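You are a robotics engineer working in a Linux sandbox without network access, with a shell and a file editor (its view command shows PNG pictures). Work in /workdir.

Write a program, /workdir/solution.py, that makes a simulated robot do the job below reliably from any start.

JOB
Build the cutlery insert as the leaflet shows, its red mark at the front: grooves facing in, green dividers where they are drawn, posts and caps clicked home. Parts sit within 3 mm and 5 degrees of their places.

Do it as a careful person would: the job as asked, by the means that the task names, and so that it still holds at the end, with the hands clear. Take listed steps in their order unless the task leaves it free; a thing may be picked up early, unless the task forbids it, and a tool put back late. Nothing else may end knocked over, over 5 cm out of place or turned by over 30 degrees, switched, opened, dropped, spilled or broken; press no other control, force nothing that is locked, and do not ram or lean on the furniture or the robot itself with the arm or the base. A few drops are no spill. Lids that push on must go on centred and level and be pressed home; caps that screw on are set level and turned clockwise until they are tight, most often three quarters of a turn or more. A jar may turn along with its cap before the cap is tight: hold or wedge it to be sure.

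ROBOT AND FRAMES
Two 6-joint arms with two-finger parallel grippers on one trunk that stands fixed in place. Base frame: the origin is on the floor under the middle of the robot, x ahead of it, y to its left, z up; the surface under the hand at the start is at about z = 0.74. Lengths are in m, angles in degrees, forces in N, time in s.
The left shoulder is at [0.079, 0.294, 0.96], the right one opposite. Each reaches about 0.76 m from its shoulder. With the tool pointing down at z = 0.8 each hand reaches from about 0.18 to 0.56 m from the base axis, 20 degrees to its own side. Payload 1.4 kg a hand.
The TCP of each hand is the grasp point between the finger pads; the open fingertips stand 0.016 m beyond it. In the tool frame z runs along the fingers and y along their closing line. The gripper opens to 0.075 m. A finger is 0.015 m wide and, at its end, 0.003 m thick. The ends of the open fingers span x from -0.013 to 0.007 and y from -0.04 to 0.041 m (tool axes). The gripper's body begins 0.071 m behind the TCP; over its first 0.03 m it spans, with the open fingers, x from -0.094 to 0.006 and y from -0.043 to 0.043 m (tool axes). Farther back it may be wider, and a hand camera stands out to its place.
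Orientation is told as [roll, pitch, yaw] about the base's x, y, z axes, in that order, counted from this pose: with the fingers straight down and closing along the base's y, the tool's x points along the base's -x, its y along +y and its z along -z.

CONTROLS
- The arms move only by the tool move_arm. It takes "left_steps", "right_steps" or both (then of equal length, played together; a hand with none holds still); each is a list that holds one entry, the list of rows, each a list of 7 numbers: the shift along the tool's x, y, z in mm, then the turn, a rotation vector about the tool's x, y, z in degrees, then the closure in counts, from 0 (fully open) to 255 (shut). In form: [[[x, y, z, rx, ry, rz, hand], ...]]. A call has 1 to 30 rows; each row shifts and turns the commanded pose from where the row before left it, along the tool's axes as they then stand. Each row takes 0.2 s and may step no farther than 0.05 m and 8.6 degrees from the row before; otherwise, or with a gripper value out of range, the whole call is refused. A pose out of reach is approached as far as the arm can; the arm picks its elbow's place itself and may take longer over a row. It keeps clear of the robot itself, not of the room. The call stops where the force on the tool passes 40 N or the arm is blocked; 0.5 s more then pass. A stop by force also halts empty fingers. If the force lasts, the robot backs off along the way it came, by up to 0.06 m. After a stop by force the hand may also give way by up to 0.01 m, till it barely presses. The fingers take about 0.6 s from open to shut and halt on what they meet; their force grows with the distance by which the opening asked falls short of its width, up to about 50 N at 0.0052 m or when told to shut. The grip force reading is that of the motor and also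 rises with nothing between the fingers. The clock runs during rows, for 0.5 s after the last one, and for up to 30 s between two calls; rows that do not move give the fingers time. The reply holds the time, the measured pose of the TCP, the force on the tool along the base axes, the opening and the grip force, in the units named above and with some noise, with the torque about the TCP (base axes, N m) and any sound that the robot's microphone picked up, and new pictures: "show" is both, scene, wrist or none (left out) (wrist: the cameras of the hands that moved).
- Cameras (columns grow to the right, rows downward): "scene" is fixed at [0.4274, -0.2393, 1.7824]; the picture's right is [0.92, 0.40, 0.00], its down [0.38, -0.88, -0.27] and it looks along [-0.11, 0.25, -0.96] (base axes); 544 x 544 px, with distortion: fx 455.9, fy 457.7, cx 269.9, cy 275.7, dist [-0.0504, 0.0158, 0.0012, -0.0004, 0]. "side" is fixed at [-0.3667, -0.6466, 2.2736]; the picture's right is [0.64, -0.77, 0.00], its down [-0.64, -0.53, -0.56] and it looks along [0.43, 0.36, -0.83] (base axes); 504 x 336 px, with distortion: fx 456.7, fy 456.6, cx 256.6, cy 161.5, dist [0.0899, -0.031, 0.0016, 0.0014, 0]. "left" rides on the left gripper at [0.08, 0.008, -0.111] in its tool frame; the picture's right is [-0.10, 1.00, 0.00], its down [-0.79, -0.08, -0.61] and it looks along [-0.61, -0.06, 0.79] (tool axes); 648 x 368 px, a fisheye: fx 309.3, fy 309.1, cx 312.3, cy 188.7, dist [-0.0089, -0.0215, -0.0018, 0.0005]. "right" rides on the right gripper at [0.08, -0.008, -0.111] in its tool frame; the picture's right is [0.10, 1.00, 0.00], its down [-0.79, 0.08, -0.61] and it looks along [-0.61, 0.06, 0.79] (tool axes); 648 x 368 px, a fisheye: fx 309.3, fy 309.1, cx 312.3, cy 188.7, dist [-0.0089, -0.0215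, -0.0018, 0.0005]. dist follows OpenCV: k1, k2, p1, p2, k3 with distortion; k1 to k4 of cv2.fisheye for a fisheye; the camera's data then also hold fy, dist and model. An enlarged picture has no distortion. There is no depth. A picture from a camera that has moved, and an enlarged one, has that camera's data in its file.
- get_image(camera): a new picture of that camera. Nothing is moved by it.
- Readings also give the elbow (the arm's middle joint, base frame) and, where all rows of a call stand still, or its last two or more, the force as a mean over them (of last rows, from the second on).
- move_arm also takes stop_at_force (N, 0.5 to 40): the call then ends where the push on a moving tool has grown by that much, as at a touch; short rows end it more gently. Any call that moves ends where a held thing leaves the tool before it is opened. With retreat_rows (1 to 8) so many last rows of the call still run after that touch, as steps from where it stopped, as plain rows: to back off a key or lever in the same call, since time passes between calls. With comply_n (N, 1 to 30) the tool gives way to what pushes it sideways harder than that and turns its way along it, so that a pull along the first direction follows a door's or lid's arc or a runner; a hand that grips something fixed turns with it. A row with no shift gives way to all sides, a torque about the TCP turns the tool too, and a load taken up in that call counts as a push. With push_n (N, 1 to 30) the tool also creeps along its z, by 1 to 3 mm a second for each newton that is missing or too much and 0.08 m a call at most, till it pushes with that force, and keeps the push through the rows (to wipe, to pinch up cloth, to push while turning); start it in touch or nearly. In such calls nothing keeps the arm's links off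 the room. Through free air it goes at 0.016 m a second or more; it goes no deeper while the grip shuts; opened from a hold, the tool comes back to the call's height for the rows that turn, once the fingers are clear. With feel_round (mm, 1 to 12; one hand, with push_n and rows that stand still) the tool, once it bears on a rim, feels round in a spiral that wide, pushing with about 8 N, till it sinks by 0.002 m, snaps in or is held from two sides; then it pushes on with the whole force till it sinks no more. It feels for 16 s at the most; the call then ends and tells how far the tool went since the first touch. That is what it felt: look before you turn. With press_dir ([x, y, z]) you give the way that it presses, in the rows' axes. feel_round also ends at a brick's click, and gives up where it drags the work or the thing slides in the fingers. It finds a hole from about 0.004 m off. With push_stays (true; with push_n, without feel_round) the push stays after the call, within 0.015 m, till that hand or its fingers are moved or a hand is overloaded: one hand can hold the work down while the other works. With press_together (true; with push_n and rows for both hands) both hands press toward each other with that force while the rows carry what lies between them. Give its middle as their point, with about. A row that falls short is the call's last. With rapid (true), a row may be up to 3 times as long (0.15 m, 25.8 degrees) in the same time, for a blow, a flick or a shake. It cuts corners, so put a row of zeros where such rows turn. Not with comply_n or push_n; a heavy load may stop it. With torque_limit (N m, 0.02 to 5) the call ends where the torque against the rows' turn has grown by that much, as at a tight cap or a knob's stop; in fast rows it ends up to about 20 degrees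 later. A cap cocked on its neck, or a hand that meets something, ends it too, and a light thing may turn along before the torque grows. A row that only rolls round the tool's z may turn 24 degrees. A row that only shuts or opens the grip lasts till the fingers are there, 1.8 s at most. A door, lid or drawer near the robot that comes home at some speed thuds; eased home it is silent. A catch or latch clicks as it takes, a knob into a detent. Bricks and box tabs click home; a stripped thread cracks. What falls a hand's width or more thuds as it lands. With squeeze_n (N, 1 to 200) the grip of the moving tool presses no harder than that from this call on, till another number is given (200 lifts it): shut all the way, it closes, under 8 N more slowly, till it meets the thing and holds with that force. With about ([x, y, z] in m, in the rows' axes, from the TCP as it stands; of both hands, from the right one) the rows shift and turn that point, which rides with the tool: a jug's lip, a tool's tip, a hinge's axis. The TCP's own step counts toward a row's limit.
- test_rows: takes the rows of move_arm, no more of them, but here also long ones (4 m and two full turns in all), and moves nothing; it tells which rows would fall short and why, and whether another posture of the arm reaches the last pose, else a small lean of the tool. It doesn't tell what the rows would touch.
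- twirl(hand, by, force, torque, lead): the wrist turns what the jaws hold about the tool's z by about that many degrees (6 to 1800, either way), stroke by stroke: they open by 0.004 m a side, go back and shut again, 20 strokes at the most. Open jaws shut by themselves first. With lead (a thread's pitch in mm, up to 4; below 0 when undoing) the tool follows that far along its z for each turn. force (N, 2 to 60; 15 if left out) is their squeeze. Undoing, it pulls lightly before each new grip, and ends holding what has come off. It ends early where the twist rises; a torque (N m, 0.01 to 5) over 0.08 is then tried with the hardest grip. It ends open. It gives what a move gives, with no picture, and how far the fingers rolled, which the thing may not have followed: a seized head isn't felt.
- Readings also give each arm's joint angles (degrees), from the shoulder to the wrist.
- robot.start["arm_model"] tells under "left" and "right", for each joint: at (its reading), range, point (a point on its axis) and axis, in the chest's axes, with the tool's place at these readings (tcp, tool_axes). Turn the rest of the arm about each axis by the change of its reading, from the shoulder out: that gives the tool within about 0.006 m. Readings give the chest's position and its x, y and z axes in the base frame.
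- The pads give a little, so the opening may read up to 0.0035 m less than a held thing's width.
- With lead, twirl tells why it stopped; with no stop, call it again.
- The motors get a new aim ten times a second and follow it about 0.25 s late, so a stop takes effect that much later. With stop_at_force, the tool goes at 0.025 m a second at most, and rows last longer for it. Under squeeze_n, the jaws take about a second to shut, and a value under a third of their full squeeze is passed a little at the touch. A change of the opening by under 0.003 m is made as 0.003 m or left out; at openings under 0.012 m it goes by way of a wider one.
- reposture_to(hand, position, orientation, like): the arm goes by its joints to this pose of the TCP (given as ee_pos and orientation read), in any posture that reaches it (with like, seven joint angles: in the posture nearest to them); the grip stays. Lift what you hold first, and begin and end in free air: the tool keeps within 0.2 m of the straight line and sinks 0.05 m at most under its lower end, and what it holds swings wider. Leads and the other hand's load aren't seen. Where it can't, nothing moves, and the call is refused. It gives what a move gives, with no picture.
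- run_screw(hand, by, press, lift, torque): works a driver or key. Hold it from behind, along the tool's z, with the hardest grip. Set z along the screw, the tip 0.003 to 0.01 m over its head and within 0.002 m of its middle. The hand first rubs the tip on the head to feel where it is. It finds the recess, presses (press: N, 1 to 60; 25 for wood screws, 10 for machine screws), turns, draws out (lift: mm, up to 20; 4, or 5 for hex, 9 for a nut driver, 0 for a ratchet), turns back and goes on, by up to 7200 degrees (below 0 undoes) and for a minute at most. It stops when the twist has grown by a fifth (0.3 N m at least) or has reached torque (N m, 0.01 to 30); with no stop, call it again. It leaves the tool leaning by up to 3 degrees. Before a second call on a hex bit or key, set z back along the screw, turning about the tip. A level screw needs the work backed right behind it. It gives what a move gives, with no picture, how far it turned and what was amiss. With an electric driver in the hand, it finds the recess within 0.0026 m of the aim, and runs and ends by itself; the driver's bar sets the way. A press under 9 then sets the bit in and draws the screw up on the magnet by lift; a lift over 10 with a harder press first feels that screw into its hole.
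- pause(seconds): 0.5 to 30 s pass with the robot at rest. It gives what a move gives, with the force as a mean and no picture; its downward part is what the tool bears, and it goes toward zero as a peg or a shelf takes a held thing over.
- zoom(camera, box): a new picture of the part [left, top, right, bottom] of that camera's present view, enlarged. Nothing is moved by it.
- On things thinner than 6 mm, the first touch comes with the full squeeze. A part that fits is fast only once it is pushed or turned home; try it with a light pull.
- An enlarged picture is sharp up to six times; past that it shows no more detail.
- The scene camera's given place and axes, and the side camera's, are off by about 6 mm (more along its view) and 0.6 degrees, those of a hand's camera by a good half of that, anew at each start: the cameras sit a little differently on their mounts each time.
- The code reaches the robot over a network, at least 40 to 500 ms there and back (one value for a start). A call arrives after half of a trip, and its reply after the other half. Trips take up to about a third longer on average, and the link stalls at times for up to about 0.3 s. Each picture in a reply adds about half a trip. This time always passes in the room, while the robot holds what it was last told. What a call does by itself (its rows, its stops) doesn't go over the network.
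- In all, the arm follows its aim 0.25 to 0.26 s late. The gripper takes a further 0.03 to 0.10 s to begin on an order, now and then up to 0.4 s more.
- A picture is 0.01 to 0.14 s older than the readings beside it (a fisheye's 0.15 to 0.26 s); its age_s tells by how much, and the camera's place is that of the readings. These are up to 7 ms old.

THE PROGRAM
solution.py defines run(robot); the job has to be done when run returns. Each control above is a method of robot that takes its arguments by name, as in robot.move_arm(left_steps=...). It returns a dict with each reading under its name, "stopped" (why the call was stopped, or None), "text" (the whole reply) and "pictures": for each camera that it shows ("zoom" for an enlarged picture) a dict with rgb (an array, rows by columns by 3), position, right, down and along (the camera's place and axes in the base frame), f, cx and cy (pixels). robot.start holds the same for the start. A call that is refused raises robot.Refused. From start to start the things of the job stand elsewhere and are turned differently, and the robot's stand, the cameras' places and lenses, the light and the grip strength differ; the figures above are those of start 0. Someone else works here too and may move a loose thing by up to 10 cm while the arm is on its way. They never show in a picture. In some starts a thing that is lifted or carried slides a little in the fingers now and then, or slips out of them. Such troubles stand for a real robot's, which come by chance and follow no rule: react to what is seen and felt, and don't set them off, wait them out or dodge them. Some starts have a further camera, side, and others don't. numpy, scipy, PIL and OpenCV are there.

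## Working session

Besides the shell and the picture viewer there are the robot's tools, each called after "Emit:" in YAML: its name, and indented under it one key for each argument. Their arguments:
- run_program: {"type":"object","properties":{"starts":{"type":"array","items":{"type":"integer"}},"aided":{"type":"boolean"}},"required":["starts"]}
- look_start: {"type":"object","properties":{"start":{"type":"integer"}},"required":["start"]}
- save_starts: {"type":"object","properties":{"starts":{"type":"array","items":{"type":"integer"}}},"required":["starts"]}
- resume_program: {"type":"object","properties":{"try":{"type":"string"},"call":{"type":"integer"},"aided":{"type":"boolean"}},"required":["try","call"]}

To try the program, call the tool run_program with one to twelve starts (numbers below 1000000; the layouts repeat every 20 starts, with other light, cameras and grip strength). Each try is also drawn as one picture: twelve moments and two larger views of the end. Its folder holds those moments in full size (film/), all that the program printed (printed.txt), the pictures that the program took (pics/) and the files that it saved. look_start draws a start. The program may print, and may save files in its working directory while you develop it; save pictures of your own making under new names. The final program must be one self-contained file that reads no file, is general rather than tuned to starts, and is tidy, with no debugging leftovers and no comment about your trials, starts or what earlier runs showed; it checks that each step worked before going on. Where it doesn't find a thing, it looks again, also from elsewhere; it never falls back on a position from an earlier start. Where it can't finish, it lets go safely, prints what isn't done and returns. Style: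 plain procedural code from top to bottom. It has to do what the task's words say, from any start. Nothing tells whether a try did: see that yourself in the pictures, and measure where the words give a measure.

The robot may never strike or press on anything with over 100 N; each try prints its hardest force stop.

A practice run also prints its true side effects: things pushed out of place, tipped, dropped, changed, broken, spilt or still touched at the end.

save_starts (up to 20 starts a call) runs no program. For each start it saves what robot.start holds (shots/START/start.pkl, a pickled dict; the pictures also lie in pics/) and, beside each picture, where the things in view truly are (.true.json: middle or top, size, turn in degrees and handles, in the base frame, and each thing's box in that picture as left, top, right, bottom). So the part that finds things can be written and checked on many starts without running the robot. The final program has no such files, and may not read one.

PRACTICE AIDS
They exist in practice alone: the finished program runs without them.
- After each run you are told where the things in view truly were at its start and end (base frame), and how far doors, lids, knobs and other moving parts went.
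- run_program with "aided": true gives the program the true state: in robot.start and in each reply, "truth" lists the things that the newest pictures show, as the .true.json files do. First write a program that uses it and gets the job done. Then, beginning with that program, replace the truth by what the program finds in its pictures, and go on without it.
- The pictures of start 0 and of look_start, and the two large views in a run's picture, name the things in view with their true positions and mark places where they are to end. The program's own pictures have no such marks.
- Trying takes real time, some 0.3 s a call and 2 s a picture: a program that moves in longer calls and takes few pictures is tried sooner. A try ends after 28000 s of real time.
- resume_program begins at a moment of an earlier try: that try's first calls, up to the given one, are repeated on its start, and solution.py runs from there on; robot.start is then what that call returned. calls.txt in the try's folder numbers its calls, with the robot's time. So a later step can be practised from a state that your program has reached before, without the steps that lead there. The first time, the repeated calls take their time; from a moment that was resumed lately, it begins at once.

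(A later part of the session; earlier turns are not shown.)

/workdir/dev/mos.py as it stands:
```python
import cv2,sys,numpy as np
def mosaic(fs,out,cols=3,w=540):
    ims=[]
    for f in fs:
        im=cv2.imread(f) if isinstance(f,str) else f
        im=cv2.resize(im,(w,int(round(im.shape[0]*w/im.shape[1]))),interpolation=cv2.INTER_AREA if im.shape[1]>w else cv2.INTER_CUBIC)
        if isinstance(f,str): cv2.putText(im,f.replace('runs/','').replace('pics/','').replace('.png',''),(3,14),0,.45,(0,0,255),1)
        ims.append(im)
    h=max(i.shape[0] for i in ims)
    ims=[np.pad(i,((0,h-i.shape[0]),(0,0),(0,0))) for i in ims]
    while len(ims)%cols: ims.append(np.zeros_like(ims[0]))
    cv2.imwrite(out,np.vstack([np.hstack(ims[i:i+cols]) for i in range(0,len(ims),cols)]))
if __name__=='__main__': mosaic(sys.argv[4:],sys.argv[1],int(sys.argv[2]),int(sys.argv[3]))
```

Emit:
run_program:
  starts: [33,26,27,29,32,35,38,31]

```text
start 33: the program ran to its end; ended at 54 s after 43 calls; force stops 0; side effects: none; picture: runs/019_start33/film.png
truly, at the start (base frame, m): long dark wall middle [0.42, 0.362, 0.777], turned 0.0 degrees; short dark wall middle [0.39, 0.28, 0.777], turned 0.0 degrees; long dark wall middle [0.42, 0.321, 0.777], turned 0.0 degrees; short dark wall middle [0.39, 0.239, 0.777], turned 0.0 degrees; pale long divider middle [0.39, -0.28, 0.777], turned 0.0 degrees; pale long divider middle [0.39, -0.321, 0.777], turned 0.0 degrees; pale long divider middle [0.39, -0.362, 0.777], turned 0.0 degrees; green cross divider middle [0.28, -0.212, 0.777], turned -90.0 degrees; green cross divider middle [0.325, -0.212, 0.777], turned -90.0 degrees; green cross divider middle [0.37, -0.212, 0.777], turned -90.0 degrees; green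 cross divider middle [0.415, -0.212, 0.777], turned -90.0 degrees; green cross divider middle [0.46, -0.212, 0.777], turned -90.0 degrees; slotted corner post middle [0.285, 0.192, 0.786], turned -90.0 degrees; black post cap middle [0.56, 0.105, 0.758], turned -90.0 degrees; slotted corner post middle [0.347, 0.192, 0.786], turned -90.0 degrees; black post cap middle [0.56, 0.035, 0.758], turned -90.0 degrees
truly, at the end (base frame, m): long dark wall middle [0.42, 0.362, 0.777], turned 0.0 degrees; short dark wall middle [0.39, 0.28, 0.777], turned 0.0 degrees; long dark wall middle [0.42, 0.321, 0.777], turned 0.0 degrees; short dark wall middle [0.39, 0.239, 0.777], turned 0.0 degrees; pale long divider middle [0.39, -0.28, 0.777], turned 0.0 degrees; pale long divider middle [0.39, -0.321, 0.777], turned 0.0 degrees; pale long divider middle [0.39, -0.362, 0.777], turned 0.0 degrees; green cross divider middle [0.28, -0.212, 0.777], turned -90.0 degrees; green cross divider middle [0.325, -0.212, 0.777], turned -90.0 degrees; green cross divider middle [0.37, -0.212, 0.777], turned -90.0 degrees; green cross divider middle [0.415, -0.212, 0.777], turned -90.0 degrees; green cross divider middle [0.46, -0.212, 0.777], turned -90.0 degrees; slotted corner post middle [0.285, 0.192, 0.786], turned -90.0 degrees; black post cap middle [0.56, 0.105, 0.758], turned -90.0 degrees; slotted corner post middle [0.347, 0.192, 0.786], turned -90.0 degrees; black post cap middle [0.56, 0.035, 0.758], turned -90.0 degrees

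start 26: the program ran to its end; ended at 44 s after 45 calls; force stops 0; side effects: none; picture: runs/019_start26/film.png
truly, at the start (base frame, m): long dark wall middle [0.47, 0.362, 0.777], turned 0.0 degrees; short dark wall middle [0.44, 0.28, 0.777], turned 0.0 degrees; long dark wall middle [0.47, 0.321, 0.777], turned 0.0 degrees; short dark wall middle [0.44, 0.239, 0.777], turned 0.0 degrees; pale long divider middle [0.44, -0.28, 0.777], turned 0.0 degrees; pale long divider middle [0.44, -0.321, 0.777], turned 0.0 degrees; pale long divider middle [0.44, -0.362, 0.777], turned 0.0 degrees; green cross divider middle [0.33, -0.212, 0.777], turned -90.0 degrees; green cross divider middle [0.375, -0.212, 0.777], turned -90.0 degrees; green cross divider middle [0.42, -0.212, 0.777], turned -90.0 degrees; green cross divider middle [0.465, -0.212, 0.777], turned -90.0 degrees; green cross divider middle [0.51, -0.212, 0.777], turned -90.0 degrees; slotted corner post middle [0.335, 0.192, 0.786], turned -90.0 degrees; black post cap middle [0.595, 0.094, 0.758], turned -122.0 degrees; slotted corner post middle [0.397, 0.192, 0.786], turned -90.0 degrees; black post cap middle [0.61, 0.035, 0.758], turned -90.0 degrees
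truly, at the end (base frame, m): long dark wall middle [0.47, 0.362, 0.777], turned 0.0 degrees; short dark wall middle [0.44, 0.28, 0.777], turned 0.0 degrees; long dark wall middle [0.47, 0.321, 0.777], turned 0.0 degrees; short dark wall middle [0.44, 0.239, 0.777], turned 0.0 degrees; pale long divider middle [0.44, -0.28, 0.777], turned 0.0 degrees; pale long divider middle [0.44, -0.321, 0.777], turned 0.0 degrees; pale long divider middle [0.44, -0.362, 0.777], turned 0.0 degrees; green cross divider middle [0.33, -0.212, 0.777], turned -90.0 degrees; green cross divider middle [0.375, -0.212, 0.777], turned -90.0 degrees; green cross divider middle [0.42, -0.212, 0.777], turned -90.0 degrees; green cross divider middle [0.465, -0.212, 0.777], turned -90.0 degrees; green cross divider middle [0.51, -0.212, 0.777], turned -90.0 degrees; slotted corner post middle [0.335, 0.192, 0.786], turned -90.0 degrees; black post cap middle [0.595, 0.094, 0.758], turned -122.0 degrees; slotted corner post middle [0.397, 0.192, 0.786], turned -90.0 degrees; black post cap middle [0.61, 0.035, 0.758], turned -90.0 degrees

start 27: the program ran to its end; ended at 48 s after 44 calls; force stops 0; side effects: none; picture: runs/019_start27/film.png
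truly, at the start (base frame, m): long dark wall middle [0.47, 0.412, 0.777], turned 0.0 degrees; short dark wall middle [0.44, 0.33, 0.777], turned 0.0 degrees; long dark wall middle [0.47, 0.371, 0.777], turned 0.0 degrees; short dark wall middle [0.44, 0.289, 0.777], turned 0.0 degrees; pale long divider middle [0.44, -0.23, 0.777], turned 0.0 degrees; pale long divider middle [0.44, -0.271, 0.777], turned 0.0 degrees; pale long divider middle [0.44, -0.312, 0.777], turned 0.0 degrees; green cross divider middle [0.33, -0.162, 0.777], turned -90.0 degrees; green cross divider middle [0.375, -0.162, 0.777], turned -90.0 degrees; green cross divider middle [0.42, -0.162, 0.777], turned -90.0 degrees; green cross divider middle [0.465, -0.162, 0.777], turned -90.0 degrees; green cross divider middle [0.51, -0.162, 0.777], turned -90.0 degrees; slotted corner post middle [0.335, 0.242, 0.786], turned -90.0 degrees; black post cap middle [0.626, 0.173, 0.758], turned -101.0 degrees; slotted corner post middle [0.397, 0.242, 0.786], turned -90.0 degrees; black post cap middle [0.61, 0.085, 0.758], turned -90.0 degrees
truly, at the end (base frame, m): long dark wall middle [0.47, 0.412, 0.777], turned 0.0 degrees; short dark wall middle [0.44, 0.33, 0.777], turned 0.0 degrees; long dark wall middle [0.47, 0.371, 0.777], turned 0.0 degrees; short dark wall middle [0.44, 0.289, 0.777], turned 0.0 degrees; pale long divider middle [0.44, -0.23, 0.777], turned 0.0 degrees; pale long divider middle [0.44, -0.271, 0.777], turned 0.0 degrees; pale long divider middle [0.44, -0.312, 0.777], turned 0.0 degrees; green cross divider middle [0.33, -0.162, 0.777], turned -90.0 degrees; green cross divider middle [0.375, -0.162, 0.777], turned -90.0 degrees; green cross divider middle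 [0.42, -0.162, 0.777], turned -90.0 degrees; green cross divider middle [0.465, -0.162, 0.777], turned -90.0 degrees; green cross divider middle [0.51, -0.162, 0.777], turned -90.0 degrees; slotted corner post middle [0.335, 0.242, 0.786], turned -90.0 degrees; black post cap middle [0.626, 0.173, 0.758], turned -101.0 degrees; slotted corner post middle [0.397, 0.242, 0.786], turned -90.0 degrees; black post cap middle [0.61, 0.085, 0.758], turned -90.0 degrees

start 29: the program ran to its end; ended at 51 s after 45 calls; force stops 0; side effects: none; picture: runs/019_start29/film.png
truly, at the start (base frame, m): long dark wall middle [0.47, 0.412, 0.777], turned 0.0 degrees; short dark wall middle [0.44, 0.33, 0.777], turned 0.0 degrees; long dark wall middle [0.47, 0.371, 0.777], turned 0.0 degrees; short dark wall middle [0.44, 0.289, 0.777], turned 0.0 degrees; pale long divider middle [0.44, -0.23, 0.777], turned 0.0 degrees; pale long divider middle [0.44, -0.271, 0.777], turned 0.0 degrees; pale long divider middle [0.44, -0.312, 0.777], turned 0.0 degrees; green cross divider middle [0.33, -0.162, 0.777], turned -90.0 degrees; green cross divider middle [0.375, -0.162, 0.777], turned -90.0 degrees; green cross divider middle [0.42, -0.162, 0.777], turned -90.0 degrees; green cross divider middle [0.465, -0.162, 0.777], turned -90.0 degrees; green cross divider middle [0.51, -0.162, 0.777], turned -90.0 degrees; slotted corner post middle [0.335, 0.242, 0.786], turned -90.0 degrees; black post cap middle [0.597, 0.218, 0.758], turned -142.0 degrees; slotted corner post middle [0.397, 0.242, 0.786], turned -90.0 degrees; black post cap middle [0.61, 0.085, 0.758], turned -90.0 degrees
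truly, at the end (base frame, m): long dark wall middle [0.47, 0.412, 0.777], turned 0.0 degrees; short dark wall middle [0.44, 0.33, 0.777], turned 0.0 degrees; long dark wall middle [0.47, 0.371, 0.777], turned 0.0 degrees; short dark wall middle [0.44, 0.289, 0.777], turned 0.0 degrees; pale long divider middle [0.44, -0.23, 0.777], turned 0.0 degrees; pale long divider middle [0.44, -0.271, 0.777], turned 0.0 degrees; pale long divider middle [0.44, -0.312, 0.777], turned 0.0 degrees; green cross divider middle [0.33, -0.162, 0.777], turned -90.0 degrees; green cross divider middle [0.375, -0.162, 0.777], turned -90.0 degrees; green cross divider middle [0.42, -0.162, 0.777], turned -90.0 degrees; green cross divider middle [0.465, -0.162, 0.777], turned -90.0 degrees; green cross divider middle [0.51, -0.162, 0.777], turned -90.0 degrees; slotted corner post middle [0.335, 0.242, 0.786], turned -90.0 degrees; black post cap middle [0.597, 0.218, 0.758], turned -142.0 degrees; slotted corner post middle [0.397, 0.242, 0.786], turned -90.0 degrees; black post cap middle [0.61, 0.085, 0.758], turned -90.0 degrees

start 32: the program ran to its end; ended at 39 s after 45 calls; force stops 0; side effects: none; picture: runs/019_start32/film.png
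truly, at the start (base frame, m): long dark wall middle [0.47, 0.412, 0.777], turned 0.0 degrees; short dark wall middle [0.44, 0.33, 0.777], turned 0.0 degrees; long dark wall middle [0.47, 0.371, 0.777], turned 0.0 degrees; short dark wall middle [0.44, 0.289, 0.777], turned 0.0 degrees; pale long divider middle [0.44, -0.23, 0.777], turned 0.0 degrees; pale long divider middle [0.44, -0.271, 0.777], turned 0.0 degrees; pale long divider middle [0.44, -0.312, 0.777], turned 0.0 degrees; green cross divider middle [0.33, -0.162, 0.777], turned -90.0 degrees; green cross divider middle [0.375, -0.162, 0.777], turned -90.0 degrees; green cross divider middle [0.42, -0.162, 0.777], turned -90.0 degrees; green cross divider middle [0.465, -0.162, 0.777], turned -90.0 degrees; green cross divider middle [0.51, -0.162, 0.777], turned -90.0 degrees; slotted corner post middle [0.335, 0.242, 0.786], turned -90.0 degrees; black post cap middle [0.617, 0.171, 0.758], turned 54.0 degrees; slotted corner post middle [0.397, 0.242, 0.786], turned -90.0 degrees; black post cap middle [0.61, 0.085, 0.758], turned -90.0 degrees
truly, at the end (base frame, m): long dark wall middle [0.47, 0.412, 0.777], turned 0.0 degrees; short dark wall middle [0.44, 0.33, 0.777], turned 0.0 degrees; long dark wall middle [0.47, 0.371, 0.777], turned 0.0 degrees; short dark wall middle [0.44, 0.289, 0.777], turned 0.0 degrees; pale long divider middle [0.44, -0.23, 0.777], turned 0.0 degrees; pale long divider middle [0.44, -0.271, 0.777], turned 0.0 degrees; pale long divider middle [0.44, -0.312, 0.777], turned 0.0 degrees; green cross divider middle [0.33, -0.162, 0.777], turned -90.0 degrees; green cross divider middle [0.375, -0.162, 0.777], turned -90.0 degrees; green cross divider middle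 [0.42, -0.162, 0.777], turned -90.0 degrees; green cross divider middle [0.465, -0.162, 0.777], turned -90.0 degrees; green cross divider middle [0.51, -0.162, 0.777], turned -90.0 degrees; slotted corner post middle [0.335, 0.242, 0.786], turned -90.0 degrees; black post cap middle [0.617, 0.171, 0.758], turned 54.0 degrees; slotted corner post middle [0.397, 0.242, 0.786], turned -90.0 degrees; black post cap middle [0.61, 0.085, 0.758], turned -90.0 degrees

start 35: the program ran to its end; ended at 56 s after 43 calls; force stops 0; side effects: none; picture: runs/019_start35/film.png
truly, at the start (base frame, m): long dark wall middle [0.47, 0.412, 0.777], turned 0.0 degrees; short dark wall middle [0.44, 0.33, 0.777], turned 0.0 degrees; long dark wall middle [0.47, 0.371, 0.777], turned 0.0 degrees; short dark wall middle [0.44, 0.289, 0.777], turned 0.0 degrees; pale long divider middle [0.44, -0.23, 0.777], turned 0.0 degrees; pale long divider middle [0.44, -0.271, 0.777], turned 0.0 degrees; pale long divider middle [0.44, -0.312, 0.777], turned 0.0 degrees; green cross divider middle [0.33, -0.162, 0.777], turned -90.0 degrees; green cross divider middle [0.375, -0.162, 0.777], turned -90.0 degrees; green cross divider middle [0.42, -0.162, 0.777], turned -90.0 degrees; green cross divider middle [0.465, -0.162, 0.777], turned -90.0 degrees; green cross divider middle [0.51, -0.162, 0.777], turned -90.0 degrees; slotted corner post middle [0.335, 0.242, 0.786], turned -90.0 degrees; black post cap middle [0.627, 0.196, 0.758], turned 171.0 degrees; slotted corner post middle [0.397, 0.242, 0.786], turned -90.0 degrees; black post cap middle [0.61, 0.085, 0.758], turned -90.0 degrees
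truly, at the end (base frame, m): long dark wall middle [0.47, 0.412, 0.777], turned 0.0 degrees; short dark wall middle [0.44, 0.33, 0.777], turned 0.0 degrees; long dark wall middle [0.47, 0.371, 0.777], turned 0.0 degrees; short dark wall middle [0.44, 0.289, 0.777], turned 0.0 degrees; pale long divider middle [0.44, -0.23, 0.777], turned 0.0 degrees; pale long divider middle [0.44, -0.271, 0.777], turned 0.0 degrees; pale long divider middle [0.44, -0.312, 0.777], turned 0.0 degrees; green cross divider middle [0.33, -0.162, 0.777], turned -90.0 degrees; green cross divider middle [0.375, -0.162, 0.777], turned -90.0 degrees; green cross divider middle [0.42, -0.162, 0.777], turned -90.0 degrees; green cross divider middle [0.465, -0.162, 0.777], turned -90.0 degrees; green cross divider middle [0.51, -0.162, 0.777], turned -90.0 degrees; slotted corner post middle [0.335, 0.242, 0.786], turned -90.0 degrees; black post cap middle [0.627, 0.196, 0.758], turned 171.0 degrees; slotted corner post middle [0.397, 0.242, 0.786], turned -90.0 degrees; black post cap middle [0.61, 0.085, 0.758], turned -90.0 degrees

start 38: the program ran to its end; ended at 46 s after 45 calls; force stops 0; side effects: none; picture: runs/019_start38/film.png
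truly, at the start (base frame, m): long dark wall middle [0.47, 0.412, 0.777], turned 0.0 degrees; short dark wall middle [0.44, 0.33, 0.777], turned 0.0 degrees; long dark wall middle [0.47, 0.371, 0.777], turned 0.0 degrees; short dark wall middle [0.44, 0.289, 0.777], turned 0.0 degrees; pale long divider middle [0.44, -0.23, 0.777], turned 0.0 degrees; pale long divider middle [0.44, -0.271, 0.777], turned 0.0 degrees; pale long divider middle [0.44, -0.312, 0.777], turned 0.0 degrees; green cross divider middle [0.33, -0.162, 0.777], turned -90.0 degrees; green cross divider middle [0.375, -0.162, 0.777], turned -90.0 degrees; green cross divider middle [0.42, -0.162, 0.777], turned -90.0 degrees; green cross divider middle [0.465, -0.162, 0.777], turned -90.0 degrees; green cross divider middle [0.51, -0.162, 0.777], turned -90.0 degrees; slotted corner post middle [0.335, 0.242, 0.786], turned -90.0 degrees; black post cap middle [0.61, 0.155, 0.758], turned -90.0 degrees; slotted corner post middle [0.397, 0.242, 0.786], turned -90.0 degrees; black post cap middle [0.61, 0.085, 0.758], turned -90.0 degrees
truly, at the end (base frame, m): long dark wall middle [0.47, 0.412, 0.777], turned 0.0 degrees; short dark wall middle [0.44, 0.33, 0.777], turned 0.0 degrees; long dark wall middle [0.47, 0.371, 0.777], turned 0.0 degrees; short dark wall middle [0.44, 0.289, 0.777], turned 0.0 degrees; pale long divider middle [0.44, -0.23, 0.777], turned 0.0 degrees; pale long divider middle [0.44, -0.271, 0.777], turned 0.0 degrees; pale long divider middle [0.44, -0.312, 0.777], turned 0.0 degrees; green cross divider middle [0.33, -0.162, 0.777], turned -90.0 degrees; green cross divider middle [0.375, -0.162, 0.777], turned -90.0 degrees; green cross divider middle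 [0.42, -0.162, 0.777], turned -90.0 degrees; green cross divider middle [0.465, -0.162, 0.777], turned -90.0 degrees; green cross divider middle [0.51, -0.162, 0.777], turned -90.0 degrees; slotted corner post middle [0.335, 0.242, 0.786], turned -90.0 degrees; black post cap middle [0.61, 0.155, 0.758], turned -90.0 degrees; slotted corner post middle [0.397, 0.242, 0.786], turned -90.0 degrees; black post cap middle [0.61, 0.085, 0.758], turned -90.0 degrees

start 31: the program ran to its end; ended at 40 s after 45 calls; force stops 0; side effects: none; picture: runs/019_start31/film.png
truly, at the start (base frame, m): long dark wall middle [0.57, 0.362, 0.777], turned 0.0 degrees; short dark wall middle [0.54, 0.28, 0.777], turned 0.0 degrees; long dark wall middle [0.57, 0.321, 0.777], turned 0.0 degrees; short dark wall middle [0.54, 0.239, 0.777], turned 0.0 degrees; pale long divider middle [0.54, -0.28, 0.777], turned 0.0 degrees; pale long divider middle [0.54, -0.321, 0.777], turned 0.0 degrees; pale long divider middle [0.54, -0.362, 0.777], turned 0.0 degrees; green cross divider middle [0.43, -0.212, 0.777], turned -90.0 degrees; green cross divider middle [0.475, -0.212, 0.777], turned -90.0 degrees; green cross divider middle [0.52, -0.212, 0.777], turned -90.0 degrees; green cross divider middle [0.565, -0.212, 0.777], turned -90.0 degrees; green cross divider middle [0.61, -0.212, 0.777], turned -90.0 degrees; slotted corner post middle [0.435, 0.192, 0.786], turned -90.0 degrees; black post cap middle [0.7, 0.103, 0.758], turned -15.0 degrees; slotted corner post middle [0.497, 0.192, 0.786], turned -90.0 degrees; black post cap middle [0.71, 0.035, 0.758], turned -90.0 degrees
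truly, at the end (base frame, m): long dark wall middle [0.57, 0.362, 0.777], turned 0.0 degrees; short dark wall middle [0.54, 0.28, 0.777], turned 0.0 degrees; long dark wall middle [0.57, 0.321, 0.777], turned 0.0 degrees; short dark wall middle [0.54, 0.239, 0.777], turned 0.0 degrees; pale long divider middle [0.54, -0.28, 0.777], turned 0.0 degrees; pale long divider middle [0.54, -0.321, 0.777], turned 0.0 degrees; pale long divider middle [0.54, -0.362, 0.777], turned 0.0 degrees; green cross divider middle [0.43, -0.212, 0.777], turned -90.0 degrees; green cross divider middle [0.475, -0.212, 0.777], turned -90.0 degrees; green cross divider middle [0.52, -0.212, 0.777], turned -90.0 degrees; green cross divider middle [0.565, -0.212, 0.777], turned -90.0 degrees; green cross divider middle [0.61, -0.212, 0.777], turned -90.0 degrees; slotted corner post middle [0.435, 0.192, 0.786], turned -90.0 degrees; black post cap middle [0.7, 0.103, 0.758], turned -15.0 degrees; slotted corner post middle [0.497, 0.192, 0.786], turned -90.0 degrees; black post cap middle [0.71, 0.035, 0.758], turned -90.0 degrees
```

```bash
cd /workdir && for s in 33 26 27 29 32 35 38 31; do echo == $s; python3 dev/show.py 19_$s -k note | grep -E "grooves" | cut -d' ' -f3- | tr '\n' ' '; echo; python3 dev/show.py 19_$s -k note | grep cands | sed 's/n[0-9]* cands//; s/\.0//g; s/[ ,]\+/ /g' | tr '\n' ';' | cut -c1-900; echo; done; python3 dev/show.py 19_33 -k note | grep red
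```

```text
== 33
[0.66 0.07] [0.73 0.05] [ 0.74 -0.01] [0.76 0.  ] 
 scene [(0.84 [186 -43]) (0.88 [171 -105]) (0.91 [171 35]) (0.91 [171 105]) (0.53 [81 202]) (0.41 [15 190])]; scene [(0.38 [94 -321]) (0.4 [94 -280])]; scene [(0.25 [68 -231]) (0.45 [94 -363])]; scene [(0 [10 195]) (0 [7 222]) (0 [148 363])]; left [(0.82 [170 -105]) (0.73 [185 -43]) (0.8 [170 35]) (0.72 [200 -62]) (0.79 [170 105])]; left []; right [(0.73 [170 105]) (0.73 [199 -28]) (0.75 [170 35]) (0.77 [170 -105]) (0.78 [185 -43])]; right [];

== 26
[0.56 0.11] [0.62 0.11] [0.62 0.05] [0.68 0.08] 
 scene [(0.87 [155 93]) (0.86 [170 34]) (0.89 [157 -53]) (0.89 [166 -149]) (0.23 [215 230]) (0.45 [72 -194])]; scene [(0.45 [-108 -231]) (0.41 [-65 -231])]; scene [(0.41 [-20 -231]) (0.45 [76 -281])]; scene [(0.4 [-106 191]) (0 [-77 261]) (0.36 [1 222])]; left [(0.8 [166 -148]) (0.86 [157 -52]) (0.8 [170 35]) (0.8 [155 94]) (0.39 [72 -194])]; left [(0.36 [18 -172])]; right [(0.86 [157 -52]) (0.83 [155 94]) (0.79 [170 35]) (0.82 [166 -148]) (0 [136 339])]; right [(0.19 [58 213])];

== 27
[0.55 0.21] [0.57 0.13] [0.67 0.08] [0.71 0.13] 
 scene [(0.86 [185 -171]) (0.85 [170 -36]) (0.87 [170 34]) (0.87 [186 122]) (0.22 [216 230]) (0.21 [112 -143])]; scene [(0.37 [-20 -230]) (0.39 [-66 -230])]; scene [(0.42 [25 -229]) (0.43 [74 -362])]; scene [(0 [58 333]) (0.29 [-71 191]) (0.39 [-106 193])]; left [(0.78 [170 35]) (0.79 [199 -193]) (0.74 [170 -35]) (0.79 [185 -170]) (0.78 [186 123])]; left [(0.77 [200 111])]; right [(0.8 [170 -35]) (0.81 [170 35]) (0.75 [200 146]) (0.79 [186 123]) (0.73 [199 -159])]; right [];

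== 29
[0.62 0.1 ] [0.61 0.12] [0.68 0.05] [0.69 0.1 ] 
 scene [(0.9 [157 167]) (0.89 [170 -36]) (0.87 [153 -144]) (0.87 [170 34]) (0.2 [215 229]) (0.43 [82 191])]; scene [(0.45 [-64 -231]) (0.47 [26 -231])]; scene [(0.32 [-108 -231]) (0.46 [75 -281])]; scene [(0.54 [-106 191]) (0.34 [15 198]) (0.33 [58 221])]; left [(0.79 [153 -144]) (0.76 [170 -36]) (0.78 [170 35]) (0.82 [157 168]) (0.36 [69 -192])]; left [(0.39 [142 -121])]; right [(0.79 [157 168]) (0.77 [170 -35]) (0.74 [170 35]) (0.84 [153 -143]) (0 [139 336])]; right [(0.33 [145 148])];

== 32
[0.71 0.03] [0.7  0.04] [0.7 0. ] [0.76 0.01] 
 scene [(0.88 [169 -171]) (0.89 [177 120]) (0.89 [164 -53]) (0.9 [170 34]) (0.42 [81 191]) (0 [91 201])]; scene [(0.37 [1 222]) (0.34 [-93 -279])]; scene [(0.34 [-93 -364]) (0.52 [78 -362]) (0.47 [76 -281])]; scene [(0.45 [-48 196]) (0 [28 195]) (0.22 [-57 191]) (0.2 [-110 143])]; left [(0.77 [164 -52]) (0.79 [169 -170]) (0.77 [170 35]) (0.79 [177 121]) (0.66 [193 107])]; left []; right [(0.76 [177 122]) (0.74 [191 144]) (0.77 [170 35]) (0.79 [164 -52]) (0.82 [169 -170])]; right [];

== 35
[0.72 0.02] [0.8  0.04] [ 0.76 -0.01] [0.74 0.02] 
 scene [(0.85 [170 -138]) (0.87 [171 -36]) (0.88 [171 34]) (0.89 [188 145]) (0.4 [73 -194]) (0.35 [-18 -192])]; scene [(0.51 [-106 191]) (0.55 [22 190])]; scene [(0.32 [-111 -234]) (0.31 [-63 -232]) (0.34 [-111 -193])]; scene [(0.41 [-48 191]) (0.26 [-16 191])]; left [(0.77 [169 -137]) (0.74 [170 -35]) (0.73 [170 35]) (0.68 [203 134]) (0.74 [187 145])]; left []; right [(0.8 [170 -35]) (0.77 [170 35]) (0.7 [202 170]) (0.7 [187 146]) (0.75 [169 -137])]; right [];

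== 38
[0.58 0.11] [0.64 0.14] [0.61 0.06] [0.61 0.07] 
 scene [(0.87 [170 -36]) (0.89 [163 -165]) (0.89 [170 104]) (0.86 [170 34]) (0.2 [112 -141]) (0.3 [52 191])]; scene [(0.48 [26 -229]) (0.39 [-21 -230])]; scene [(0.39 [-63 -230]) (0.36 [-110 -231])]; scene [(0.36 [-0 223]) (0.38 [19 191]) (0.24 [-104 304]) (0.41 [-106 191])]; left [(0.78 [163 -165]) (0.74 [170 35]) (0.7 [170 -36]) (0.76 [170 105]) (0.4 [69 -189])]; left []; right [(0.74 [170 105]) (0.77 [170 35]) (0.79 [170 -35]) (0.85 [163 -164]) (0 [139 333])]; right [(0.25 [64 212])];

== 31
[0.65 0.12] [0.54 0.11] [0.75 0.06] [0.73 0.12] 
 scene [(0.92 [160 102]) (0.89 [160 -87]) (0.89 [170 -36]) (0.87 [170 34]) (0.17 [217 229]) (0.37 [82 191])]; scene [(0.48 [26 -231]) (0.4 [-63 -230])]; scene [(0.46 [69 -231]) (0.49 [76 -281])]; scene [(0.46 [-106 191]) (0.37 [1 223]) (0.58 [-45 200])]; left [(0.79 [160 -86]) (0.73 [170 -35]) (0.83 [170 35]) (0.76 [160 103]) (0.37 [72 -194])]; left [(0.48 [-81 -280])]; right [(0.8 [160 103]) (0.77 [170 -35]) (0.75 [170 35]) (0.8 [160 -86]) (0.26 [148 84])]; right [(0 [70 243])];

n8 red [ 0.34  0.36  0.38  0.43  0.3   0.31  1.33  1.89  1.93  1.87  1.22  0.21 -0.02 -0.03 -0.03 -0.03] [-0.03 -0.03 -0.03 -0.03 -0.03 -0.03 -0.03 -0.03 -0.03 -0.03 -0.03 -0.03 -0.01  0.1   0.27  0.31]
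```

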